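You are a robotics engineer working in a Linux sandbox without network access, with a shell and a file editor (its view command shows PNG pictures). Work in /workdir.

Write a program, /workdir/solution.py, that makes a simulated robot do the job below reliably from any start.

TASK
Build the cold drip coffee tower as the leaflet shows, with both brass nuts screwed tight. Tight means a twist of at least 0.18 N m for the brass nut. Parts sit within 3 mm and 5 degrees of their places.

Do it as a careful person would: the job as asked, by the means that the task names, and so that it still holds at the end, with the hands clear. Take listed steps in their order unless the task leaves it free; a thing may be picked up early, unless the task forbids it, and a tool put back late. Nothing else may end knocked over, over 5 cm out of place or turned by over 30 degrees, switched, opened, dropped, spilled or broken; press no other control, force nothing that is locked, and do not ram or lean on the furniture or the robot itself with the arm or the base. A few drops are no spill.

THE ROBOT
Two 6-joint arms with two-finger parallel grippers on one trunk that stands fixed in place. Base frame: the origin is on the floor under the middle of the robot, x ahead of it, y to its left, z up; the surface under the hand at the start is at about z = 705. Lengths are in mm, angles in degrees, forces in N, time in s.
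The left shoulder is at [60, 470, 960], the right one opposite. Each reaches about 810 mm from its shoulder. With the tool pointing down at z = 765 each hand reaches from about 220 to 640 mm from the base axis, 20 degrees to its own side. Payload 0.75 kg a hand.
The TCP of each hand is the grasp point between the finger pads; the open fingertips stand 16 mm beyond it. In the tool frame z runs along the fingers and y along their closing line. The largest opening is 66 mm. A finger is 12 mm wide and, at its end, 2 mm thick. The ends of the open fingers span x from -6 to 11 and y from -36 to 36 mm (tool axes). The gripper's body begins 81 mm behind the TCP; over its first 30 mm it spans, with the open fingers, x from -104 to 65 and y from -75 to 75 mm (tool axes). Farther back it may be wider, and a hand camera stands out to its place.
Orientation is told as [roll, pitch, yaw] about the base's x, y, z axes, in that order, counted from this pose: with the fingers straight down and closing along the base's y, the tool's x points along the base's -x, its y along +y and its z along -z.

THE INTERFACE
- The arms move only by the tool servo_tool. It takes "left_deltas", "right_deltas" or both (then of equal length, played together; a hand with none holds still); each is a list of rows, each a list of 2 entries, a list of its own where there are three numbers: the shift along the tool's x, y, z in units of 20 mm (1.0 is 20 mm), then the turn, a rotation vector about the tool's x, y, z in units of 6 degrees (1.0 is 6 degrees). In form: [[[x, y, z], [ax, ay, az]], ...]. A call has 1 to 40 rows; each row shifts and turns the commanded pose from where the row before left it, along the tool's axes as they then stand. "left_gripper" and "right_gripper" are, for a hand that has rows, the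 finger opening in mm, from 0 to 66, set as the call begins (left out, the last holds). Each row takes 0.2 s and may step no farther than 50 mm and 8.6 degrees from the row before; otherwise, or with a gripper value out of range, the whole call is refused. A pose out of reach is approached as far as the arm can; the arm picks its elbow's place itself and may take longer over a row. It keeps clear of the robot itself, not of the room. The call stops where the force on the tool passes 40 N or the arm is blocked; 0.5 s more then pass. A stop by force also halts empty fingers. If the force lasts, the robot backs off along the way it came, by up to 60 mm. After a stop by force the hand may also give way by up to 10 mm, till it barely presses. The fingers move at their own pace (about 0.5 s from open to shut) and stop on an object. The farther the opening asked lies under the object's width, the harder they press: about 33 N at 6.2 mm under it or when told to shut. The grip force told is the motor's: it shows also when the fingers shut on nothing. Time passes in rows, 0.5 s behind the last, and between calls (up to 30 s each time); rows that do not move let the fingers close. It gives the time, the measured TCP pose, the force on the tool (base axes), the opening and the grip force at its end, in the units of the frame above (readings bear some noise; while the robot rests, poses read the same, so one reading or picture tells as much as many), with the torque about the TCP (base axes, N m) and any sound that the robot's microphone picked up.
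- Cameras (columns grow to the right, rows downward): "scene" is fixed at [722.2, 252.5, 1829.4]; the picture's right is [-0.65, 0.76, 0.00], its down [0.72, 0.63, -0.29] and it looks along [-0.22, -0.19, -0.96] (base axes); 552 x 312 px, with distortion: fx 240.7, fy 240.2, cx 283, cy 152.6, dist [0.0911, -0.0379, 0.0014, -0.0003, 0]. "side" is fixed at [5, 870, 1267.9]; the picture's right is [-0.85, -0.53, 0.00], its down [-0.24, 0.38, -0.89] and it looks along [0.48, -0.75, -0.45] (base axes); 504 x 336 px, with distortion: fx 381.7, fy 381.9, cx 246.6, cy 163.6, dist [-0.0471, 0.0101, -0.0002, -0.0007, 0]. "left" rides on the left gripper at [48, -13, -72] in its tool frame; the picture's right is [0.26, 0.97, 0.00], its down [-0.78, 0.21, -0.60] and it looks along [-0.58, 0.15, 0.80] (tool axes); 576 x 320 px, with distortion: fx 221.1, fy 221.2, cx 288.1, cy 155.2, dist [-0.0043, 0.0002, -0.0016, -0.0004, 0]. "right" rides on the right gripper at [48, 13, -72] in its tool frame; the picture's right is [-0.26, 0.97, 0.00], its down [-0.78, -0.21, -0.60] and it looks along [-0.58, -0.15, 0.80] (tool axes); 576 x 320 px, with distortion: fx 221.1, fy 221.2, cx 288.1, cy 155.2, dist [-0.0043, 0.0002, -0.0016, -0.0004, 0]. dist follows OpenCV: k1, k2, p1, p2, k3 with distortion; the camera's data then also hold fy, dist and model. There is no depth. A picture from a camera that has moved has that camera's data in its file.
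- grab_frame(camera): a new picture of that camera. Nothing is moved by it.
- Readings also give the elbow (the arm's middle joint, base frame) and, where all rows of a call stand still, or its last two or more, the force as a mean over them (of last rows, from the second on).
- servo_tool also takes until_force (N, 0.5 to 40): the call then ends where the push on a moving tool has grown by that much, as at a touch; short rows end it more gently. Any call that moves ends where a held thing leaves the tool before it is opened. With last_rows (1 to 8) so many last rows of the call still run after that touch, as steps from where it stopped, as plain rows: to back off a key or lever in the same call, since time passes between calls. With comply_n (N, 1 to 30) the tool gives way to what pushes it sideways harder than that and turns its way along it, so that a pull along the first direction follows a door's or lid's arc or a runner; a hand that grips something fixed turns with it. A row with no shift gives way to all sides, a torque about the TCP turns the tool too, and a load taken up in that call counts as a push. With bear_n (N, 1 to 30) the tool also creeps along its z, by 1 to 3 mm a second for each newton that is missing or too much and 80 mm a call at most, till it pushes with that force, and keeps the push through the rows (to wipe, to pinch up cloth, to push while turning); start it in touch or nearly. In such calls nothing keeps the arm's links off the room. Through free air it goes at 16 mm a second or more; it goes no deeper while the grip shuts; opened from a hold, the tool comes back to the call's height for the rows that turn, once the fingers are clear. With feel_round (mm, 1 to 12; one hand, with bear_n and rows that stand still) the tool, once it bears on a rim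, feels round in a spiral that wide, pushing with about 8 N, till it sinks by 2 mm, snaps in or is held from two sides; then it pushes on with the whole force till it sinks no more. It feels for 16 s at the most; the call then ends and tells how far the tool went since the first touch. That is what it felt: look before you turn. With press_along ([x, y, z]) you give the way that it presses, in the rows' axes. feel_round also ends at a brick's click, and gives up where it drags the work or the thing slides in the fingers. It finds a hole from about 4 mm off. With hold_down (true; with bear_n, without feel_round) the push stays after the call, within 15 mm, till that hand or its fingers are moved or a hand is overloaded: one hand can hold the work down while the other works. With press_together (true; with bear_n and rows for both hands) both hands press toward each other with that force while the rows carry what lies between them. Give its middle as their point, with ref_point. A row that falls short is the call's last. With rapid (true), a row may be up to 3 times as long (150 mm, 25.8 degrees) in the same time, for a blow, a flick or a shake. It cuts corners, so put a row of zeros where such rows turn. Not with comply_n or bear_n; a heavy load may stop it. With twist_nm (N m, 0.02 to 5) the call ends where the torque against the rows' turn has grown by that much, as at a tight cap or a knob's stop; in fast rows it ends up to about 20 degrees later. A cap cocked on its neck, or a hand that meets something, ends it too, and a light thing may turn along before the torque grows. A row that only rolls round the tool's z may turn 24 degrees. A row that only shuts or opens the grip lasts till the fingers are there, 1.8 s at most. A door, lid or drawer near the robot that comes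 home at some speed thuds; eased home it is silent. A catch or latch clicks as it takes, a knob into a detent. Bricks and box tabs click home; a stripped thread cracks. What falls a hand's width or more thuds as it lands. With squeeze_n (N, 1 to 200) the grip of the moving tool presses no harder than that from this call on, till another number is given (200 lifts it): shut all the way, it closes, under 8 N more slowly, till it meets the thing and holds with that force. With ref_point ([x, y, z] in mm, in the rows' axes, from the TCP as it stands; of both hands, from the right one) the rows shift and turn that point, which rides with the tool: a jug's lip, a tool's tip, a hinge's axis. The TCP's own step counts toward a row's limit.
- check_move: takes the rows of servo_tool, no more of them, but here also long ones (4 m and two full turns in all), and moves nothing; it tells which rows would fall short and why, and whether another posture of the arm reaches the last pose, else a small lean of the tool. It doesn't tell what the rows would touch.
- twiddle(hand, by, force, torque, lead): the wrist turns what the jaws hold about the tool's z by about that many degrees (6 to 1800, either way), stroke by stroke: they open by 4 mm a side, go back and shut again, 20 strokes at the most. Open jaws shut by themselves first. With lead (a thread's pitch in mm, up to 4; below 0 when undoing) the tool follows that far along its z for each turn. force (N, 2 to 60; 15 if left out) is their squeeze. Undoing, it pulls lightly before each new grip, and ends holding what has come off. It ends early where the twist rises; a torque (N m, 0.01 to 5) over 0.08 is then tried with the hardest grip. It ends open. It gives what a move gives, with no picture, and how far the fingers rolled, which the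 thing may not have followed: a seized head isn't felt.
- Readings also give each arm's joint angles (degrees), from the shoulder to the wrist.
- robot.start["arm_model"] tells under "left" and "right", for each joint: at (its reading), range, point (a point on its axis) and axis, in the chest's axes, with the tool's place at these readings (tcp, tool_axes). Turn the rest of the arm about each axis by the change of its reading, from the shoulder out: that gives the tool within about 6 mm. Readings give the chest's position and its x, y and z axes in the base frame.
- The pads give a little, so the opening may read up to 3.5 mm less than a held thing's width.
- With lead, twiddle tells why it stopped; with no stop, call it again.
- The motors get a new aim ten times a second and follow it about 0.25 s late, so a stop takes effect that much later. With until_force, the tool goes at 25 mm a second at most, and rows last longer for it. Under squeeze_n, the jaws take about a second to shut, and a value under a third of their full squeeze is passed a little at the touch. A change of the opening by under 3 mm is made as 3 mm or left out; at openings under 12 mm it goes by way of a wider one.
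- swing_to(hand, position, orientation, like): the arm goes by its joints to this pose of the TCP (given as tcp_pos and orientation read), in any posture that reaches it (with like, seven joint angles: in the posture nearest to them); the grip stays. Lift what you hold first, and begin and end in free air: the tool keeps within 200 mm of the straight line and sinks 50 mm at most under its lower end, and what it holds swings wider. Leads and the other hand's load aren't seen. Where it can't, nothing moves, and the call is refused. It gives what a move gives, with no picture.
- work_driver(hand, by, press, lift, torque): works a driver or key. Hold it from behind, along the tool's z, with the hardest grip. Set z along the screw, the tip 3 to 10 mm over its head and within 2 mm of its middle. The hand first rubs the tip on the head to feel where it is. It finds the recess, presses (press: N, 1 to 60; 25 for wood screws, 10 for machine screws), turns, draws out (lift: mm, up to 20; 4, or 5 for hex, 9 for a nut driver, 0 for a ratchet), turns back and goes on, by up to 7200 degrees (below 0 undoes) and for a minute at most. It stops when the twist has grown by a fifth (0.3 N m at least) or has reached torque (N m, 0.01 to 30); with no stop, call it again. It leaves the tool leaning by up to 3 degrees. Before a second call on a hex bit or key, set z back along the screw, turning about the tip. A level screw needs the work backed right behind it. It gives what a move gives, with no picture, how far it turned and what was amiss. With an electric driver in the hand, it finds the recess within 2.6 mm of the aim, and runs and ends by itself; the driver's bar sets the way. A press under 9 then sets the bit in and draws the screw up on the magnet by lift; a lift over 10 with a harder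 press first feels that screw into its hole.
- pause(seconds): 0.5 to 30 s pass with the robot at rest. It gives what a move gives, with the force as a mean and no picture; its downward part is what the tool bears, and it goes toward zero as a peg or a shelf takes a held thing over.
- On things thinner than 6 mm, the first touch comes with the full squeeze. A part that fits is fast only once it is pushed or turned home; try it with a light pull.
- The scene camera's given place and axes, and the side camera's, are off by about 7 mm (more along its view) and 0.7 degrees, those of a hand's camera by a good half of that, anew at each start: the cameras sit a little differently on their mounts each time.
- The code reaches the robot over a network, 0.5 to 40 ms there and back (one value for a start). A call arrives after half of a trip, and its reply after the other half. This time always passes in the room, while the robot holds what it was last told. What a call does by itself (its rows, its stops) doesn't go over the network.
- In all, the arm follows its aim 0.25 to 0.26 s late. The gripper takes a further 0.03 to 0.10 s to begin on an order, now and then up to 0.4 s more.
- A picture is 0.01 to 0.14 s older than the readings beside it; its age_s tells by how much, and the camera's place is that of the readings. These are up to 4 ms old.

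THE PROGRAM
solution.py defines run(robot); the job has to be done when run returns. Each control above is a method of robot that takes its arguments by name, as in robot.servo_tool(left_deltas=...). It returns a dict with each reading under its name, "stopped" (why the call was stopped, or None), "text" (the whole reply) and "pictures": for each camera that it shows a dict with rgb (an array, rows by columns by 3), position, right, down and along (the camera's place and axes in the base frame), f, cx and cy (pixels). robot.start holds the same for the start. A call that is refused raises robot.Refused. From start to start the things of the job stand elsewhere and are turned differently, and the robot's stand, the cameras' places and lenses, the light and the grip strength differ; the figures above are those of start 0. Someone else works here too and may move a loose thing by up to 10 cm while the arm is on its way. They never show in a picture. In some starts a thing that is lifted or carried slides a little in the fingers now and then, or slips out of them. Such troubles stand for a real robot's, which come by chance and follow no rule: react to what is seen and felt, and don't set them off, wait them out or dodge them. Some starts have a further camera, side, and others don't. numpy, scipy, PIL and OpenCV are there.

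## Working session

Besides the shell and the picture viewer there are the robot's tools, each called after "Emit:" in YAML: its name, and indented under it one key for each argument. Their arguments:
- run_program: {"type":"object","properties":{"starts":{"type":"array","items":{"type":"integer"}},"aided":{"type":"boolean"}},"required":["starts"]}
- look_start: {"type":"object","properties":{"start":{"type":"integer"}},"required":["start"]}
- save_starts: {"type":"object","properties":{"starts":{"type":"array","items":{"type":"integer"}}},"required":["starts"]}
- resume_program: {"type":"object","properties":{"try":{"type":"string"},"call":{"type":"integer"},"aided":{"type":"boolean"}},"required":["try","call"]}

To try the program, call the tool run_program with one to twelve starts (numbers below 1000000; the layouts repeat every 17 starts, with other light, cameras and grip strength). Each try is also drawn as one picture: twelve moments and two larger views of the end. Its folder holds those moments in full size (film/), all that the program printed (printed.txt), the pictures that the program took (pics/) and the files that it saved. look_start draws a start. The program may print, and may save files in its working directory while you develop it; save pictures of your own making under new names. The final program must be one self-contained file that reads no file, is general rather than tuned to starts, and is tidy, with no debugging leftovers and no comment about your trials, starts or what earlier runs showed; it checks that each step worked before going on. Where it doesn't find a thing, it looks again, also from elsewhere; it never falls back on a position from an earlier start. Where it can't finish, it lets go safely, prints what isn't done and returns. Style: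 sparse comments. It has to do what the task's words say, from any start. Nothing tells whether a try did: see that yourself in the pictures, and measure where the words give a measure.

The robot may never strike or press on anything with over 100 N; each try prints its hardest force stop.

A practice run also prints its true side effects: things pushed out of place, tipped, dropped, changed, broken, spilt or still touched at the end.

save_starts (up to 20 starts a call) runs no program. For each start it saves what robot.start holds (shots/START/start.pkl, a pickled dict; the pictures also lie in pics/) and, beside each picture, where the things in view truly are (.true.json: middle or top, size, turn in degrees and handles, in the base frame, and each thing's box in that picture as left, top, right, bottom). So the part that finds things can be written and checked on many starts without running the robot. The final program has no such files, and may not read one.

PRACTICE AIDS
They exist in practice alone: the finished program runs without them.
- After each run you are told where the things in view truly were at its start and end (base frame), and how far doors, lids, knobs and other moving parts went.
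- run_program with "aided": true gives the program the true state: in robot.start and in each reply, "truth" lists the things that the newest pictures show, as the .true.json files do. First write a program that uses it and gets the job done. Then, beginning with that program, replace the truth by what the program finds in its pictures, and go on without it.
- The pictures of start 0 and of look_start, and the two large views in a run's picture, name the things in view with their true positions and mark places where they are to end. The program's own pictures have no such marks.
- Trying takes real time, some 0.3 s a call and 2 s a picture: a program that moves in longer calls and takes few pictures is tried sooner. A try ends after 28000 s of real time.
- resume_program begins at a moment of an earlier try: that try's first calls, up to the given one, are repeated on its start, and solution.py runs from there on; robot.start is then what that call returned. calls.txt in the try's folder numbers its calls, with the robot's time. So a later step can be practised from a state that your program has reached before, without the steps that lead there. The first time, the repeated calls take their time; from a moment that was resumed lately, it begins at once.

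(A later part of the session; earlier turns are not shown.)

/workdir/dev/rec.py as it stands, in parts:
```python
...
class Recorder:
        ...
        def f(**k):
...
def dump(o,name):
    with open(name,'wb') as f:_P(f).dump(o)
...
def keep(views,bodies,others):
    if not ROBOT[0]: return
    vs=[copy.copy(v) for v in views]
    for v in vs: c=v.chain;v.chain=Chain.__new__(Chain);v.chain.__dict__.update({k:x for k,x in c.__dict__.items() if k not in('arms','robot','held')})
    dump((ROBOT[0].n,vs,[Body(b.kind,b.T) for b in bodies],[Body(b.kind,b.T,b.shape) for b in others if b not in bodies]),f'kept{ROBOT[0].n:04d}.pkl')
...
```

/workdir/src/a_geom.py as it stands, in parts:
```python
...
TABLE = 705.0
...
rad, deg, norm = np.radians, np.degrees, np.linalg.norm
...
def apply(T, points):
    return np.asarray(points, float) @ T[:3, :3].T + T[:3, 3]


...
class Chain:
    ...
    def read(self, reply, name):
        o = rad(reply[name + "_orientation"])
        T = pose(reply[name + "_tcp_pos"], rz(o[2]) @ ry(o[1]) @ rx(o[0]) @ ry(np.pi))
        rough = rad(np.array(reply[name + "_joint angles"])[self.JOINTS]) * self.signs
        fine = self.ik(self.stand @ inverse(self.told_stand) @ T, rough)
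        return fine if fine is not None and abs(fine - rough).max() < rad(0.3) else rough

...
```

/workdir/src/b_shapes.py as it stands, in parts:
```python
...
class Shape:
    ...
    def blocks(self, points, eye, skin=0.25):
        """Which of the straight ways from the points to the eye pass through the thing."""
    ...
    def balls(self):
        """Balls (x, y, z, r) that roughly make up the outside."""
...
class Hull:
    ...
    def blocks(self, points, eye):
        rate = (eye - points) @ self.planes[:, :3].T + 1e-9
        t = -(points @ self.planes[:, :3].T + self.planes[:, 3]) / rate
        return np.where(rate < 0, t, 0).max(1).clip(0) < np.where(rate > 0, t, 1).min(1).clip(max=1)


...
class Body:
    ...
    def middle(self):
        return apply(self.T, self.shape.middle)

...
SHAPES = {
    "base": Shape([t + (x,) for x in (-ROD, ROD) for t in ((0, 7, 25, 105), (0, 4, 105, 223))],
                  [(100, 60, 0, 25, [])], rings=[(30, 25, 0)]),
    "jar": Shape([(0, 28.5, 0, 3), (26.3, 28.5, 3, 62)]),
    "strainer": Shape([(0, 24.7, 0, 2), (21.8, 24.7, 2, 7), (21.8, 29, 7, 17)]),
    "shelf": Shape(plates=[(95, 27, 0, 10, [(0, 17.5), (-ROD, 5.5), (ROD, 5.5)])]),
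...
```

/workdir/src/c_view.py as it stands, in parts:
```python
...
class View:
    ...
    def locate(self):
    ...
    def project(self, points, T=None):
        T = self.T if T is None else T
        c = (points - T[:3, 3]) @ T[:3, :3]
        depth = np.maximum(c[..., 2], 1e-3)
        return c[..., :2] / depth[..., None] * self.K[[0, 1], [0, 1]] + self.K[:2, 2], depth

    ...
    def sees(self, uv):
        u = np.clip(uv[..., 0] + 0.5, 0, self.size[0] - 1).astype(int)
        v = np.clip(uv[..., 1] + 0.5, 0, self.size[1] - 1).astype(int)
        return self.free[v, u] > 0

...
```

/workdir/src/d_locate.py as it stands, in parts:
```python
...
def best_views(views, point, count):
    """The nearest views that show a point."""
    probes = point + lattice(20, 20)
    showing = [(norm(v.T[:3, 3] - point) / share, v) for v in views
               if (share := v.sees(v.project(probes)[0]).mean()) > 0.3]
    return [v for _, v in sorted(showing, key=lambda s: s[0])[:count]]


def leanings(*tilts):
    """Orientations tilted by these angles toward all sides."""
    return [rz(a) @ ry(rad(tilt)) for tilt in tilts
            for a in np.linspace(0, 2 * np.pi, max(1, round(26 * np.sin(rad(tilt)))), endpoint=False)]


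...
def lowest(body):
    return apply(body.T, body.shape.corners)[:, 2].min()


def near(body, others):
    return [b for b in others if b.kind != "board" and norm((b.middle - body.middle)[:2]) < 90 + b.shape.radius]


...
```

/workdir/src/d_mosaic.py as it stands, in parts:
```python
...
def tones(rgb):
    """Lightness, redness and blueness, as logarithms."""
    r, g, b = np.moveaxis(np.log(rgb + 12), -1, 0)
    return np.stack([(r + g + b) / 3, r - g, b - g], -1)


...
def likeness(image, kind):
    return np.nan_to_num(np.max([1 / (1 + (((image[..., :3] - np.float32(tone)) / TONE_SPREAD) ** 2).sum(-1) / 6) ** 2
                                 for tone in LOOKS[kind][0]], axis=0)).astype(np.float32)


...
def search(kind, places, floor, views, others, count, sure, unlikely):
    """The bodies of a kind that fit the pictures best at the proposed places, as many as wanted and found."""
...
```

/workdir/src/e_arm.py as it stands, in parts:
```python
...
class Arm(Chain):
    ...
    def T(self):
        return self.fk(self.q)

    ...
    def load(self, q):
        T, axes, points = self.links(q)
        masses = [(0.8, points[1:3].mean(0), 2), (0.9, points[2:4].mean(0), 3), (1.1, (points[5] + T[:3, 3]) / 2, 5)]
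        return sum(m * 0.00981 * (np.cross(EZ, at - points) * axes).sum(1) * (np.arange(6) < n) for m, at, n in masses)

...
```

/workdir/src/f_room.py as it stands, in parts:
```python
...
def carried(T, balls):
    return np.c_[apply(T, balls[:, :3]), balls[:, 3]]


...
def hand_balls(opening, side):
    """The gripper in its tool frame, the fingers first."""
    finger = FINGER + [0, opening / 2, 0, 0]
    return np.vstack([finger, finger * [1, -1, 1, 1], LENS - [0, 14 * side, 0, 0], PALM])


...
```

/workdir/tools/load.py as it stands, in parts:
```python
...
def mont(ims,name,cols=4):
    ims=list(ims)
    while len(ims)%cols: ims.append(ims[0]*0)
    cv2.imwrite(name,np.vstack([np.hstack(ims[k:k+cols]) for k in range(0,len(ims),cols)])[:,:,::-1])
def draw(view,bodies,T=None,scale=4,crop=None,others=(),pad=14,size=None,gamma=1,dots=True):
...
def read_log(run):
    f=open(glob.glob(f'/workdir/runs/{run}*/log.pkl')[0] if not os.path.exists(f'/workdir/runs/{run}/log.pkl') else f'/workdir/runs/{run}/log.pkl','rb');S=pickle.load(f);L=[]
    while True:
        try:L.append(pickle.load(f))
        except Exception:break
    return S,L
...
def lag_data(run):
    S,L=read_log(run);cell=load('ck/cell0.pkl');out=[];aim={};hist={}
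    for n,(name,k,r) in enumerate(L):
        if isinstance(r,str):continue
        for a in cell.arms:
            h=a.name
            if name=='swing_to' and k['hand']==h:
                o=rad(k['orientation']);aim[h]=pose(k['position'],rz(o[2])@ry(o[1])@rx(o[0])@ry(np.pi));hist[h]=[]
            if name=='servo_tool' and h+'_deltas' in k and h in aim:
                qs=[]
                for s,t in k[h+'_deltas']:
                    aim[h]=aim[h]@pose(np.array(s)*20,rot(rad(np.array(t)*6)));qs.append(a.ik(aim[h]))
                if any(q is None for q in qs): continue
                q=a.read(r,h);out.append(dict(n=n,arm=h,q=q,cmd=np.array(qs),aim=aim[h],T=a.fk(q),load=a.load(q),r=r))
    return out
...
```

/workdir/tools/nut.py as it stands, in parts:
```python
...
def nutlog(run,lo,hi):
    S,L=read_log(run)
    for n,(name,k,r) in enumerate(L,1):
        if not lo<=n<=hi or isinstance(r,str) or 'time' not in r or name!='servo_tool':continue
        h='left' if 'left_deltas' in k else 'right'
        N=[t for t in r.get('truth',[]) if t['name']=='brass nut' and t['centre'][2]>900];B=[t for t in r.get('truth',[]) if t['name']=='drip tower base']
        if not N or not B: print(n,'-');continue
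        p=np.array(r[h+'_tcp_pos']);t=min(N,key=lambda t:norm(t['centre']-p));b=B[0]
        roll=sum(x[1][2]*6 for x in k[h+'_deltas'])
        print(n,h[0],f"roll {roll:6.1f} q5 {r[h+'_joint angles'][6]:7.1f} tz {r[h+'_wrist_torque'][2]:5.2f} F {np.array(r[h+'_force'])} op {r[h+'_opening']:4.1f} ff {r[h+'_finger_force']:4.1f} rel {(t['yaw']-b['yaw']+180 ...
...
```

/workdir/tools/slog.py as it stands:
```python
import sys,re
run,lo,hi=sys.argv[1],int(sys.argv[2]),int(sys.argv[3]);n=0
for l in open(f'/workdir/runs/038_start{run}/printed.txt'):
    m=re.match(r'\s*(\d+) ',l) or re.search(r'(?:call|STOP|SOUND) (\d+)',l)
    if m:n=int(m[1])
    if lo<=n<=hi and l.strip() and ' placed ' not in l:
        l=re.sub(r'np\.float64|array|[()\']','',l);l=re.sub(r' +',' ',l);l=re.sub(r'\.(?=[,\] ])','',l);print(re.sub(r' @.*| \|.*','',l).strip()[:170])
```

```bash
cd /workdir && for s in 0 1 2 3 5 6 14; do echo "=== $s"; python tools/slog.py $s 0 9999 | awk '/SLOT valve/{p=1} /SLOT lid/{p=0} p' | grep -v -E "found (False|True)|lost from|at grasp|refit|on purpose|SOUND" | sed -e 's/!! TROUBLE call [0-9]* t [0-9]*:/  !!/' -e 's/ cpu.*//' | cut -c1-115 | awk '/DROP/{p=1} p' | head -13; done
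```

```text
=== 0
807 >> DROP valve [ 350 -260 809] height 45 opening 0.0
829 >> FOUND valve [ 309 -231 716] tilt 93 TRUE [314.0, -230.0, 719.0], 95 err 6
829 valve plan 2.58 right [ 309.46 -231.37 715.99] 93.27 [-8.69 2.33 93 ] 90.0
836 opening 7.7
  !! the fingers missed the valve
858 >> FOUND valve [ 399 -303 736] tilt 107 TRUE [311.0, -223.0, 718.0], 96 err 120
858 valve plan 3.26 right [ 398.6 -302.96 735.52] 106.92 [-7.92 0 95.23] 75.0
865 opening 17.4
  !! the fingers missed the valve
959 >> FOUND valve [ 390 -294 721] tilt 93 TRUE [257.0, -192.0, 7.0], 90 err 733
959 valve plan 1.75 right [ 389.69 -294.12 720.51] 93.28 [-6.29 0 97.1 ] 60.0
959 detour 4.108231846479738, right, [ 429.83, -314.88, 721 ], [-0.71, -0.71, 0 ], 85.0
968 opening 17.4
=== 1
722 >> DROP valve [ 249 -292 799] height 35 opening 0.0
816 >> FOUND valve [414 130 713] tilt 93 TRUE [258.0, -320.0, 734.0], 106 err 477
816 valve plan -99 None [414.35 129.65 713.13] 92.61 None None
  !! no grasp takes the valve to the tower
913 >> FOUND valve [294 130 713] tilt 86 TRUE [258.0, -320.0, 734.0], 106 err 452
913 valve plan -99 None [294.27 129.92 713.16] 85.58 None None
913 detour 0.0827348127079478, left, [339.58, 283.86, 721 ], [0.71, 0.71, 0 ], 94.99999999999999
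  !! the hand does not get to the valve
1020 >> FOUND valve [345 52 781] tilt 180 TRUE [258.0, -320.0, 734.0], 106 err 385
1020 valve plan -99 None [345.13 52.38 781.21] 179.57 None None
  !! no grasp takes the valve to the tower
1121 >> FOUND valve [346 53 785] tilt 179 TRUE [258.0, -320.0, 734.0], 106 err 386
1121 valve plan -99 None [345.82 52.69 784.99] 179.45 None None
=== 2
1073 >> DROP valve [ 392 -184 798] height 34 opening 0.0
1095 >> FOUND valve [ 392 -143 737] tilt 93 TRUE [392.0, -151.0, 737.0], 91 err 8
1095 valve plan -99 None [ 391.65 -143.45 736.76] 92.66 None None
  !! no grasp takes the valve to the tower
1126 >> FOUND valve [ 392 -144 737] tilt 92 TRUE [392.0, -151.0, 737.0], 91 err 7
1126 valve plan -99 None [ 391.55 -143.59 737.11] 91.54 None None
  !! no grasp takes the valve to the tower
1147 >> FOUND valve [ 391 -144 737] tilt 93 TRUE [392.0, -151.0, 737.0], 91 err 7
1147 valve plan -99 None [ 391.4 -143.69 736.59] 92.79 None None
  !! no grasp takes the valve to the tower
1169 >> FOUND valve [ 392 -141 737] tilt 93 TRUE [392.0, -151.0, 737.0], 91 err 10
1169 valve plan 4.31 right [ 391.86 -140.67 736.67] 92.97 [-7.92 0 95.23] 75.0
STOP 1176 stopped in row 1 right hand: the held thing left the tool; the commanded pose is now the measured one
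=== 3
1156 >> DROP valve [ 245 -196 861] height 97 opening 0.0
1259 >> FOUND valve [ 351 -393 712] tilt 90 TRUE None err None
1259 valve plan -0.09 right [ 351.3 -392.91 712.35] 90.25 [-8.69 2.33 93 ] 90.0
1259 detour 1.2989136521259685, right, [ 427.39, -208.16, 721 ], [1, 0, 0], 94.99999999999999
1268 opening 14.1
1371 >> FOUND valve [ 353 -185 747] tilt 55 TRUE None err None
1371 valve plan 9.85 right [ 353.45 -184.79 747.13] 54.56 [-3.66 -0.98 98.7 ] 42.0
1378 opening 0.0
  !! the fingers missed the valve
1471 >> FOUND valve [ 342 -183 741] tilt 86 TRUE None err None
1471 valve plan 13.22 right [ 341.93 -182.67 741.25] 85.63 [-3.66 -0.98 98.7 ] 42.0
1480 opening 0.4
  !! the fingers missed the valve
=== 5
1035 >> DROP valve [ 288 -259 790] height 26 opening 0.0
1127 >> FOUND valve [ 460 -443 726] tilt 79 TRUE [296.0, -218.0, 726.0], 108 err 278
1127 valve plan 9.09 right [ 459.89 -442.51 726.42] 79.37 [-6.08 1.63 97.1 ] 60.0
1134 opening 0.0
  !! the fingers missed the valve
1218 >> FOUND valve [ 461 -442 722] tilt 88 TRUE [296.0, -218.0, 726.0], 108 err 278
1218 valve plan -0.25 right [ 460.79 -441.88 721.75] 87.98 [-6.08 1.63 97.1 ] 60.0
1218 detour 1.2037102459563838, right, [ 379.48, -310.47, 721 ], [0.71, 0.71, 0 ], 95.00000000000001
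1225 opening 11.2
STOP 1226 stopped in row 5 right hand: the held thing left the tool; the commanded pose is now the measured one
  !! the right arm was stopped: stopped in row 5 right hand: the held thing left the tool; the commanded pose is no
1249 >> FOUND valve [ 460 -477 720] tilt 84 TRUE [296.0, -218.0, 726.0], 108 err 307
1249 valve plan 2.36 right [ 459.78 -477.07 720.24] 84.09 [-8.69 2.33 93 ] 90.0
=== 6
1186 >> DROP valve [ 340 -105 794] height 30 opening 0.2
1208 >> FOUND valve [367 -61 718] tilt 96 TRUE [370.0, -65.0, 718.0], 98 err 5
1208 valve plan -99 None [366.89 -61.3 717.71] 96.24 None None
  !! no grasp takes the valve to the tower
1231 >> FOUND valve [367 -61 717] tilt 97 TRUE [370.0, -65.0, 718.0], 98 err 5
1231 valve plan -99 None [367.07 -60.83 717.35] 96.95 None None
  !! no grasp takes the valve to the tower
1253 >> FOUND valve [367 -61 717] tilt 97 TRUE [370.0, -65.0, 718.0], 98 err 5
1253 valve plan -99 None [367.06 -61.01 717.37] 97.28 None None
  !! no grasp takes the valve to the tower
1275 >> FOUND valve [367 -61 717] tilt 98 TRUE [370.0, -65.0, 718.0], 98 err 5
1275 valve plan -99 None [366.82 -60.77 717.19] 97.78 None None
  !! no grasp takes the valve to the tower
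=== 14
1616 >> DROP valve [ 287 -325 881] height 116 opening 0.1
1710 >> FOUND valve [ 359 -275 713] tilt 90 TRUE [563.0, -67.0, 7.0], 90 err 764
1710 valve plan 0.98 right [ 358.68 -275.29 713.05] 90.15 [-6.08 1.63 97.1 ] 60.0
1710 detour 0.0363323330695875, right, [ 338.21, -421.9 , 721 ], [-0, -1, 0], 85.00000000000001
1717 opening 0.0
  !! the fingers missed the valve
1819 >> FOUND valve [ 353 -317 746] tilt 36 TRUE [563.0, -67.0, 7.0], 90 err 808
1819 valve plan 12.82 right [ 353.06 -316.94 746.35] 36.49 [-1.35 2.34 99.09] 35.0
  !! the valve is not where it was
1926 >> FOUND valve [ 357 -319 721] tilt 91 TRUE [563.0, -67.0, 7.0], 90 err 784
1926 valve plan -99 None [ 357.39 -318.78 720.64] 91.05 None None
  !! no grasp takes the valve to the tower
2025 >> FOUND valve [ 368 -342 719] tilt 81 TRUE [563.0, -67.0, 7.0], 90 err 788
```

```bash
cd /workdir && for a in "3 803 940" "5 602 720" "6 603 1000" "2 799 900" "0 628 680"; do echo "=== $a"; python tools/slog.py $a | grep -v -E "found (False|True)|lost from|on purpose|SOUND" | sed -e 's/!! TROUBLE call [0-9]* t [0-9]*:/  !!/' -e 's/ cpu.*//' | cut -c1-125 | awk '/DROP/{p=1} p' | head -20; done
```

```text
=== 3 803 940
816 >> DROP nut [ 372 -384 843] height 119 opening 0.0
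845 >> FOUND nut [ 375 -441 713] tilt 179 TRUE None err None
845 nut plan -99 None [ 374.77 -440.84 712.63] 179.01 None None
845 detour 2.851293924026673, right, [ 371.78, -358.36, 726.65], [-0.69, 0.69, 0.21], 135.0
849 refit nut [-0.48 0.6 0.25] 0.67 122
855 at grasp [-1.56 3.23 2.09] 0.0
STOP 856 stopped in row 1 right hand: the force on the tool passed its limit at 40 N the readings are from after the stop; th
  !! the right arm was stopped: stopped in row 1 right hand: the force on the tool passed its limit at 40 N the readings are 
877 >> FOUND nut [ 375 -441 713] tilt 177 TRUE None err None
877 nut plan -99 None [ 374.7 -441.08 712.55] 176.95 None None
877 detour 1.4879777974681474, right, [ 371.78, -358.36, 726.65], [-0.69, 0.69, 0.21], 135.0
881 refit nut [-0.37 0.54 0.07] 0.67 122
STOP 887 stopped in row 4 right hand: the force on the tool passed its limit at 40 N the readings are from after the stop; th
  !! the right arm was stopped: stopped in row 4 right hand: the force on the tool passed its limit at 40 N the readings are 
908 >> FOUND nut [ 375 -441 713] tilt 177 TRUE None err None
908 nut plan -99 None [ 374.76 -441 712.6 ] 177.21 None None
908 detour 0.609921851224845, right, [ 371.78, -358.36, 726.65], [-0.69, 0.69, 0.21], 135.0
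912 refit nut [-0.45 0.74 0.33] 0.65 120
STOP 916 stopped in row 4 right hand: the force on the tool passed its limit at 45 N the readings are from after the stop; th
  !! the right arm was stopped: stopped in row 4 right hand: the force on the tool passed its limit at 45 N the readings are 
=== 5 602 720
615 >> DROP nut [ 362 -226 840] height 118 opening 0.0
646 >> FOUND nut [ 407 -238 720] tilt 174 TRUE [259.0, -143.0, 720.0], 90 err 176
646 nut plan -99 None [ 407.05 -238.33 720 ] 174.42 None None
646 detour 1.6266788311547946, right, [ 414.83, -282.94, 726.65], [0 , 0.98, 0.21], 135.0
650 refit nut [ 2.79 2.13 -0.19] 0.49 107
654 at grasp [-0.21 -0.57 1.5 ] 0.0
655 opening 29.5
  !! the nut does not come up freely
687 >> FOUND nut [ 408 -234 721] tilt 0 TRUE [259.0, -143.0, 720.0], 90 err 175
687 nut plan 11.16 right [ 407.71 -234.34 721.34] 0.0 [ 0.07 0.25 21.48] 20.0
692 refit nut [-2.14 2.43 1.27] 0.62 74
696 at grasp [0.17 0.48 0.46] 0.0
697 opening 29.7
  !! the nut does not come up freely
=== 6 603 1000
616 >> DROP nut [539 -38 743] height 19 opening 0.0
636 >> FOUND nut [ 419 -122 724] tilt 25 TRUE [296.0, -287.0, 722.0], 0 err 206
636 nut plan 8.99 right [ 418.63 -121.9 723.93] 24.86 [-2.34 -1.35 21.09] 35.0
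640 refit nut [-0.37 -0.2 -0.09] 0.51 78
644 at grasp [-0.94 -0.24 0.14] 0.0
645 opening 30.1
STOP 647 stopped in row 4 right hand: the held thing left the tool; the commanded pose is now the measured one
  !! the right arm was stopped: stopped in row 4 right hand: the held thing left the tool; the commanded pose is now the meas
674 >> FOUND nut [ 333 -306 724] tilt 78 TRUE [293.0, -288.0, 722.0], 0 err 44
674 nut plan 11.36 right [ 332.69 -306.06 723.9 ] 77.74 [-4.97 0 20.08] 50.0
678 refit nut [-3.91 1.65 0.14] 0.4 77
684 at grasp [6.03 1.93 9.92] 0.0
  !! the hand does not get to the nut
706 >> FOUND nut [ 330 -302 728] tilt 69 TRUE [293.0, -288.0, 722.0], 0 err 40
706 nut plan 6.33 right [ 329.96 -301.82 728.47] 68.91 [-7.62 0 17.65] 35.0
710 refit nut [-1.97 0.12 -0.16] 0.23 80
  !! the nut is not where it was
732 >> FOUND nut [ 291 -285 721] tilt 0 TRUE [293.0, -288.0, 722.0], 0 err 3
732 nut plan 3.89 right [ 291.45 -284.93 721.41] 0.0 [-1.97 7.36 17.65] 35.0
732 detour 12.826829074444317, right, [ 401.91, -260.62, 714 ], [0, 0, 1], 0.0
=== 2 799 900
812 >> DROP nut [ 642 -130 739] height 17 opening 0.0
830 >> FOUND nut [ 639 -131 713] tilt 0 TRUE [639.0, -142.0, 713.0], 0 err 11
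830 nut plan 3.51 right [ 639.34 -130.72 713.08] 0.0 [-1.37 -0.79 21.35] 28.0
834 refit nut [ 0.53 0.35 -0.63] 0.61 71
840 at grasp [2.1 0.75 6.77] 0.0
  !! the hand does not get to the nut
858 >> FOUND nut [ 640 -131 713] tilt 0 TRUE [639.0, -142.0, 713.0], 0 err 11
858 nut plan 3.32 right [ 639.5 -130.88 713.22] 0.0 [-2.7 0 21.09] 35.0
862 refit nut [ 0.89 -0.41 -0.45] 0.67 75
868 at grasp [0.33 3.39 7.08] 0.0
  !! the hand does not get to the nut
886 >> FOUND nut [ 640 -131 713] tilt 0 TRUE [639.0, -142.0, 713.0], 0 err 11
886 nut plan 6.55 right [ 639.54 -130.75 713.08] 0.0 [-3.81 -6.6 17.65] 35.0
890 refit nut [-0.04 -0.41 -0.96] 0.69 82
896 at grasp [-0.92 3.85 2.77] 0.0
897 opening 28.3
898 >> FETCHED nut
=== 0 628 680
645 >> DROP tank [645 136 867] height 116 opening 0.0
663 >> FOUND tank [700 57 733] tilt 90 TRUE [698.0, 59.0, 734.0], 90 err 3
663 tank plan -99 None [699.54 56.59 733.2 ] 89.53 None None
  !! no grasp takes the tank to the tower
```

```bash
cd /workdir && rm -f v/*.png; cat > tools/tv1.py <<'E'
exec(open('/workdir/tools/load.py').read());SHAPES['done']=SHAPES['nut']
CASES={0:(807,(314,-230,719)),1:(722,(258,-320,734)),2:(1073,(392,-151,737)),5:(1035,(296,-218,726)),6:(1186,(370,-65,718)),8:(847,(337,-214,721)),10:(788,(380,-112,737)),13:(883,(257,-234,721))}
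def case(s):
    n,p=CASES[s];d=f'/workdir/runs/038_start{s}/'
    k=min(int(f[-8:-4]) for f in glob.glob(d+'kept*.pkl') if int(f[-8:-4])>n+5)
    _,V,B,O=load(d+f'kept{k:04d}.pkl');return V,O,np.array(p,float),d+f'ck_trouble{n}.pkl'
if __name__=='__main__' and 'tv1' in sys.argv[0]:
  rows=[]
  for s in CASES:
    V,O,p,_=case(s);ims=[]
    O=[b for b in O if norm(b.middle-p)>1]
    b=locate('valve',np.r_[p[:2],TABLE+(20 if p[2]>735 else 0)],leanings(80,94,108),V,O,14)
    print(s,len(V),b.middle,round(deg(b.tilt)),round(b.score,2),b.seen,round(b.merit,2))
    for v in best_views(V,p,4):
        uv=v.project(p[None])[0][0];h=70*221/norm(v.T[:3,3]-p)
        ims.append(draw(v,[b],None,crop=(uv[0]-h,uv[1]-h,uv[0]+h,uv[1]+h),size=230,others=O,dots=len(ims)%2))
    rows+=ims+[ims[0]*0]*(4-len(ims))
  mont(rows,'v/a.png',8)
E
python tools/tv1.py
```

```text
0 8 [ 314.19 -229.68  717.91] 96 0.55 793 0.91
1 8 [ 250.72 -318.45  734.21] 106 0.56 761 0.92
2 8 [ 391.67 -143.42  736.78] 93 0.54 683 0.87
5 8 [ 294.65 -216.08  723.95] 109 0.51 726 0.81
6 7 [366.86 -61.37 717.89] 96 0.57 514 0.85
8 8 [ 335.26 -210.11  719.86] 91 0.66 419 0.94
10 7 [ 378.74 -113.81  736.51] 84 0.58 306 0.75
13 7 [ 263.68 -233.25  721.38] 91 0.6 373 0.82
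```

View /workdir/v/a.png

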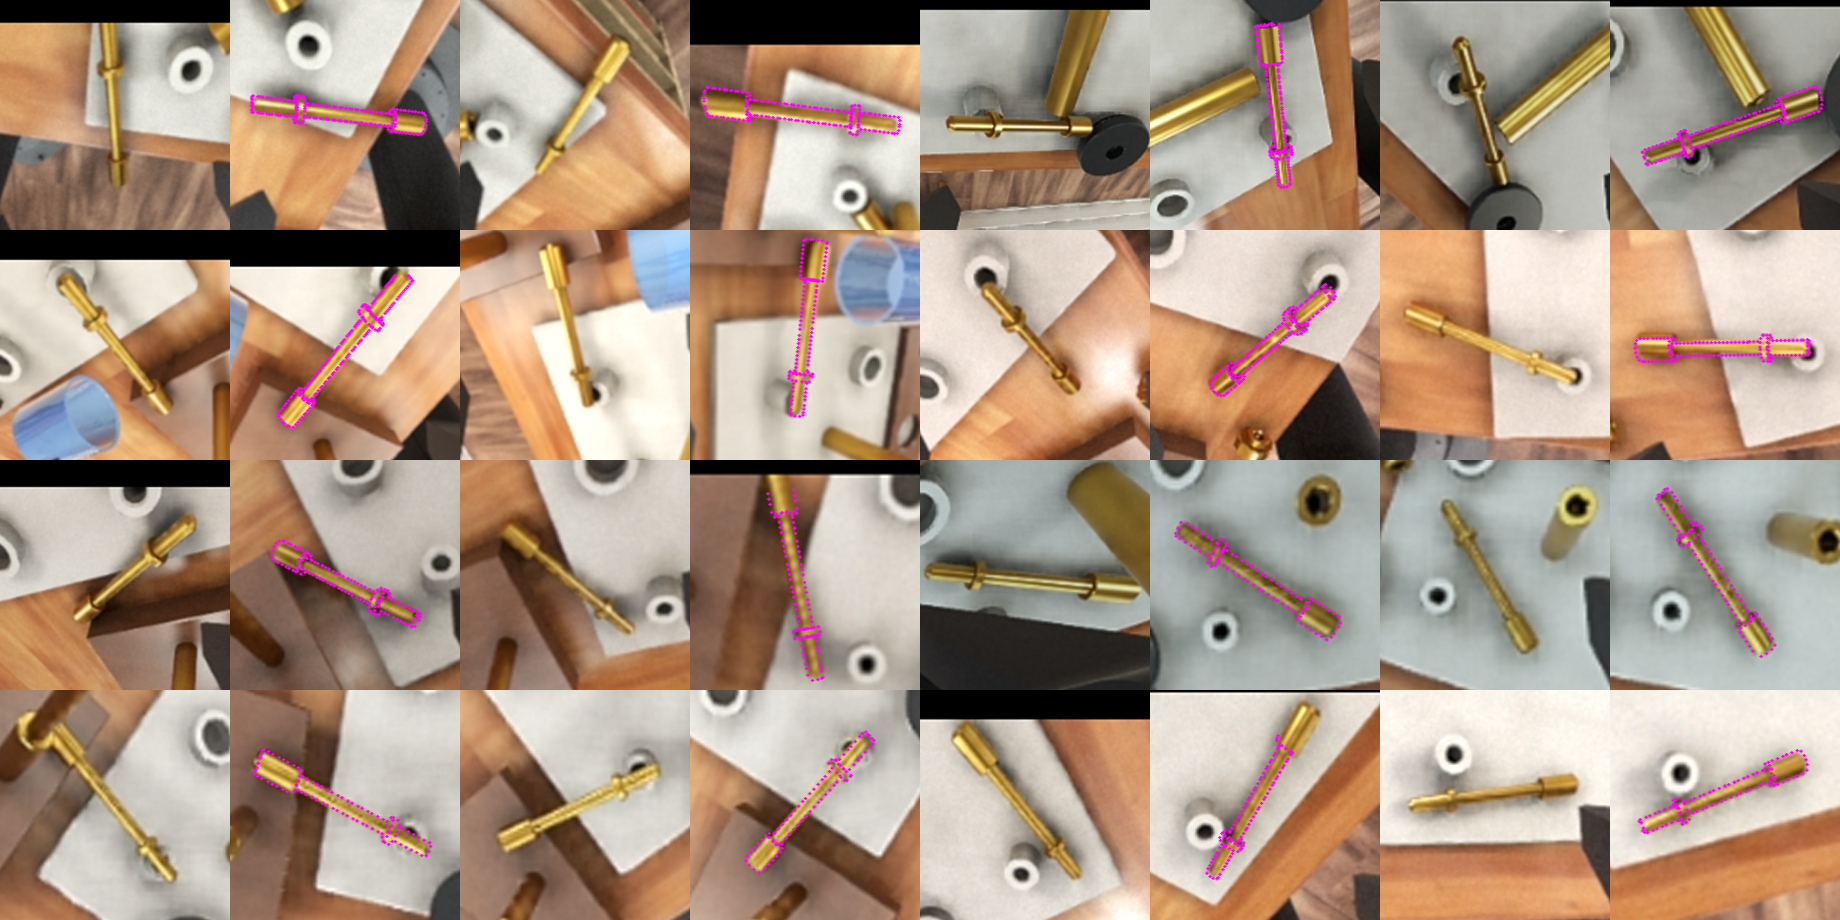

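```bash
cd /workdir && cat > tools/tv2.py <<'E'
exec(open('/workdir/tools/load.py').read());SHAPES['done']=SHAPES['nut']
import re
def shown(body,views,others):
    out=[]
    points=apply(body.T,body.shape.balls()[:,:3])
    for view in best_views(views,body.middle,6):
        uv=view.project(points)[0];keep=view.sees(uv)
        for b in near(body,others)+view.hidden: keep[keep]=~b.blocks(points[keep],view.T[:3,3])
        u,v=uv[keep].round().astype(int).T
        out.append(tones(view.smooth[v,u])-view.chain.wood)
    return np.vstack(out) if out else np.zeros((0,3))
R=[]
for d in sorted(glob.glob('runs/038_*'))[int(sys.argv[1])::2]:
    L=open(d+'/printed.txt').read().split('\n');cnt=collections.Counter()
    for i,l in enumerate(L):
        m=re.match(r'\s*(\d+) +found (\w+)',l)
        if not m or not os.path.exists(f:=d+f'/kept{int(m[1]):04d}.pkl') or re.match(r'\s*'+m[1]+' +found',L[i-1]): continue
        nx=next(x for x in L[i:] if '>> FOUND' in x);t=re.search(r'FOUND (\w+).*TRUE \(\[(.*?)\]',nx)
        if not t: continue
        cnt[t[1]]+=1
        if cnt[t[1]]>7: continue
        _,V,B,O=load(f)
        if not B: continue
        b=B[0];true=norm(b.middle-np.array(eval(t[2])))<15
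        e=locate(b.kind,np.r_[b.middle[:2],lowest(b)-2],[b.T[:3,:3]],V,O,2);t=shown(b,V,O)
        if len(t): R.append((b.kind,true,round(e.merit,2),deg(b.tilt),np.median(t,0),likeness(np.median(t,0),b.kind),likeness(t,b.kind).mean(),d[-2:],m[1]))
pickle.dump(R,open(f'ck/tv2_{sys.argv[1]}.pkl','wb'))
E
time (timeout 400 python tools/tv2.py 0 & timeout 400 python tools/tv2.py 1; wait); python - <<'E'
import pickle,numpy as np
np.set_printoptions(precision=2,suppress=True,linewidth=200)
R=sum((pickle.load(open(f'/workdir/ck/tv2_{k}.pkl','rb')) for k in(0,1)),[])
for k in sorted({r[0] for r in R}):
  for t in(True,False):
    S=[r for r in R if r[0]==k and r[1]==t]
    if S: print(k,t,len(S),'edge',np.percentile([r[2] for r in S],[0,15,50,85,100]),'like',np.percentile([float(r[5]) for r in S],[0,15,50,85,100]),'tone',np.median([r[4] for r in S],0),np.std([r[4] for r in S],0))
E
```

```text
cup True 13 edge [0.94 1.   1.11 1.41 1.43] like [0.25 0.51 0.73 0.89 0.92] tone [-0.07 -0.59  0.09] [0.11 0.04 0.03]
filter True 11 edge [1.24 1.28 1.32 1.37 1.37] like [0.38 0.69 0.73 0.85 0.98] tone [ 0.23 -0.27  0.32] [0.11 0.02 0.01]
jar True 15 edge [0.96 1.01 1.2  1.3  1.35] like [0.13 0.16 0.51 0.94 0.98] tone [-0.13  0.03 -0.07] [0.11 0.07 0.07]
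jar False 1 edge [0.55 0.55 0.55 0.55 0.55] like [0.67 0.67 0.67 0.67 0.67] tone [ 0.01  0.07 -0.04] [0. 0. 0.]
lid True 13 edge [1.13 1.21 1.28 1.38 1.45] like [0.29 0.49 0.64 0.73 0.83] tone [-0.56 -0.28  0.31] [0.12 0.03 0.02]
nut True 31 edge [0.8  1.08 1.21 1.27 1.32] like [0.19 0.37 0.53 0.73 0.96] tone [-0.1  -0.06 -0.46] [0.14 0.04 0.02]
nut False 6 edge [0.71 0.71 0.83 0.91 0.92] like [0.   0.   0.   0.15 0.61] tone [-0.16 -0.23  0.24] [0.18 0.06 0.25]
shelf True 24 edge [1.35 1.43 1.56 1.62 1.65] like [0.58 0.72 0.84 0.91 0.94] tone [-0.13 -0.05  0.16] [0.06 0.02 0.02]
sleeve True 25 edge [0.84 0.91 1.04 1.13 1.17] like [0.04 0.22 0.32 0.77 0.94] tone [-0.2  -0.04 -0.45] [0.11 0.04 0.1 ]
sleeve False 11 edge [0.37 0.51 0.69 0.86 0.9 ] like [0.   0.   0.01 0.02 0.04] tone [-0.15 -0.06  0.02] [0.32 0.13 0.13]
spreader True 10 edge [1.11 1.26 1.49 1.55 1.57] like [0.69 0.74 0.89 0.97 0.98] tone [ 0.51 -0.3   0.34] [0.04 0.02 0.02]
strainer True 12 edge [1.33 1.55 1.58 1.62 1.65] like [0.6  0.65 0.73 0.88 0.96] tone [ 0.2  -0.27  0.32] [0.07 0.02 0.01]
tank True 16 edge [0.92 0.97 1.   1.38 1.46] like [0.35 0.44 0.88 0.92 0.97] tone [-0.01 -0.5   0.6 ] [0.06 0.04 0.03]
tank False 1 edge [0.76 0.76 0.76 0.76 0.76] like [0.01 0.01 0.01 0.01 0.01] tone [ 0.38 -0.26  0.3 ] [0. 0. 0.]
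valve True 24 edge [0.7  0.79 0.87 0.99 1.06] like [0.14 0.2  0.32 0.53 0.84] tone [-0.09 -0.07 -0.39] [0.13 0.04 0.05]
valve False 35 edge [0.47 0.61 0.69 0.77 0.81] like [0.01 0.02 0.21 0.36 0.74] tone [-0.05 -0.07 -0.25] [0.17 0.08 0.19]
real	0m38.752s
user	1m4.674s
sys	0m2.366s
```

```bash
cd /workdir && rm -f v/*.png; cat > tools/tv3.py <<'E'
exec(open('/workdir/tools/load.py').read());SHAPES['done']=SHAPES['nut']
import re
ims=[]
for s in (2,3,8,13,14):
    d=f'runs/038_start{s}';L=open(d+'/printed.txt').read().split('\n');S,G=read_log(f'038_start{s}');k=0
    for i,l in enumerate(L):
        m=re.match(r'!! TROUBLE call (\d+).*(does not get to the \w+|force on the tool)',l)
        if not m or 'valve' in l: continue
        k+=1
        if k>4: break
        n=int(m[1]);c=load(d+f'/ck_trouble{n}.pkl');p=c.lost[-1] if c.lost else None
        if p is None: continue
        r=[g for g in G[n-3:n] if not isinstance(g[2],str) and 'time' in g[2] and g[0]=='servo_tool'][-1];h='left' if 'left_deltas' in r[1] else 'right';a=c.arms[h=='right']
        kk=max(int(f[-8:-4]) for f in glob.glob(d+'/kept*.pkl') if int(f[-8:-4])<=n);_,V,B,O=load(d+f'/kept{kk:04d}.pkl')
        tips=carried(a.T,hand_balls(a.opening,a.side))
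        print(s,n,p.kind,m[2][:12],p.middle.round(),round(deg(p.tilt)),'low',round(lowest(p),1),'tool',a.T[:3,2],'F',r[2][h+'_force'],'tipz',round((tips[:,2]-tips[:,3]).min(),1))
        if k in(1,3): ims.append(draw(V[0],B,None,1.,None,O));cv2.putText(ims[-1],f'{s} {n}',(5,18),0,.6,(255,0,0),2)
mont(ims,'v/a.png',3)
E
python tools/tv3.py
```

```text
2 532 sleeve does not get [ 409. -141.  714.] 88 low 703.8 tool [-0.1   0.26 -0.96] F [-11.8, -12.5, 23.1] tipz 714.0
2 564 sleeve does not get [ 411. -127.  715.] 87 low 704.0 tool [-0.44  0.09 -0.89] F [10.5, 3.7, 15.5] tipz 714.7
2 596 sleeve does not get [ 411. -138.  713.] 90 low 703.3 tool [-0.49  0.01 -0.87] F [12.0, 8.4, 6.4] tipz 714.7
2 630 sleeve does not get [ 409. -127.  713.] 90 low 703.7 tool [-0.42  0.08 -0.9 ] F [10.1, 2.1, 18.4] tipz 714.7
3 694 shelf does not get [ 439. -262.  720.] 0 low 714.3 tool [ 0.01 -0.   -1.  ] F [-10.4, -8.4, 26.6] tipz 724.6
3 857 nut force on the [ 374. -440.  713.] 179 low 704.7 tool [ 0.5 -0.5 -0.7] F [-0.3, 0.2, 2.3] tipz 708.8
3 888 nut force on the [ 374. -441.  713.] 177 low 704.0 tool [ 0.49 -0.52 -0.7 ] F [0.3, -1.0, 2.4] tipz 708.2
3 917 nut force on the [ 374. -440.  713.] 178 low 704.5 tool [ 0.5  -0.51 -0.7 ] F [0.9, 0.1, 2.2] tipz 709.1
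8 547 sleeve does not get [ 397. -118.  718.] 83 low 703.6 tool [ 0.06  0.4  -0.91] F [-8.7, -10.6, 23.6] tipz 713.7
13 504 sleeve does not get [ 331. -125.  712.] 89 low 703.0 tool [-0.5   0.34 -0.79] F [3.7, -2.9, 15.8] tipz 710.5
13 1078 valve force on the [ 320. -123.  719.] 90 low 712.3 tool [ 0.13  0.23 -0.96] F [-2.2, -3.5, 3.9] tipz 719.8
14 156 jar does not get [315. 134. 746.] 180 low 714.6 tool [ 0.14  0.57 -0.81] F [-0.7, 1.1, 2.7] tipz 717.9
14 688 sleeve does not get [ 478. -336.  723.] 88 low 712.8 tool [ 0.3  -0.43 -0.85] F [-11.7, -0.3, 31.9] tipz 724.2
14 982 sleeve does not get [ 459. -420.  731.] 85 low 717.9 tool [ 0.5  -0.24 -0.83] F [-9.5, 0.2, 22.3] tipz 724.5
```

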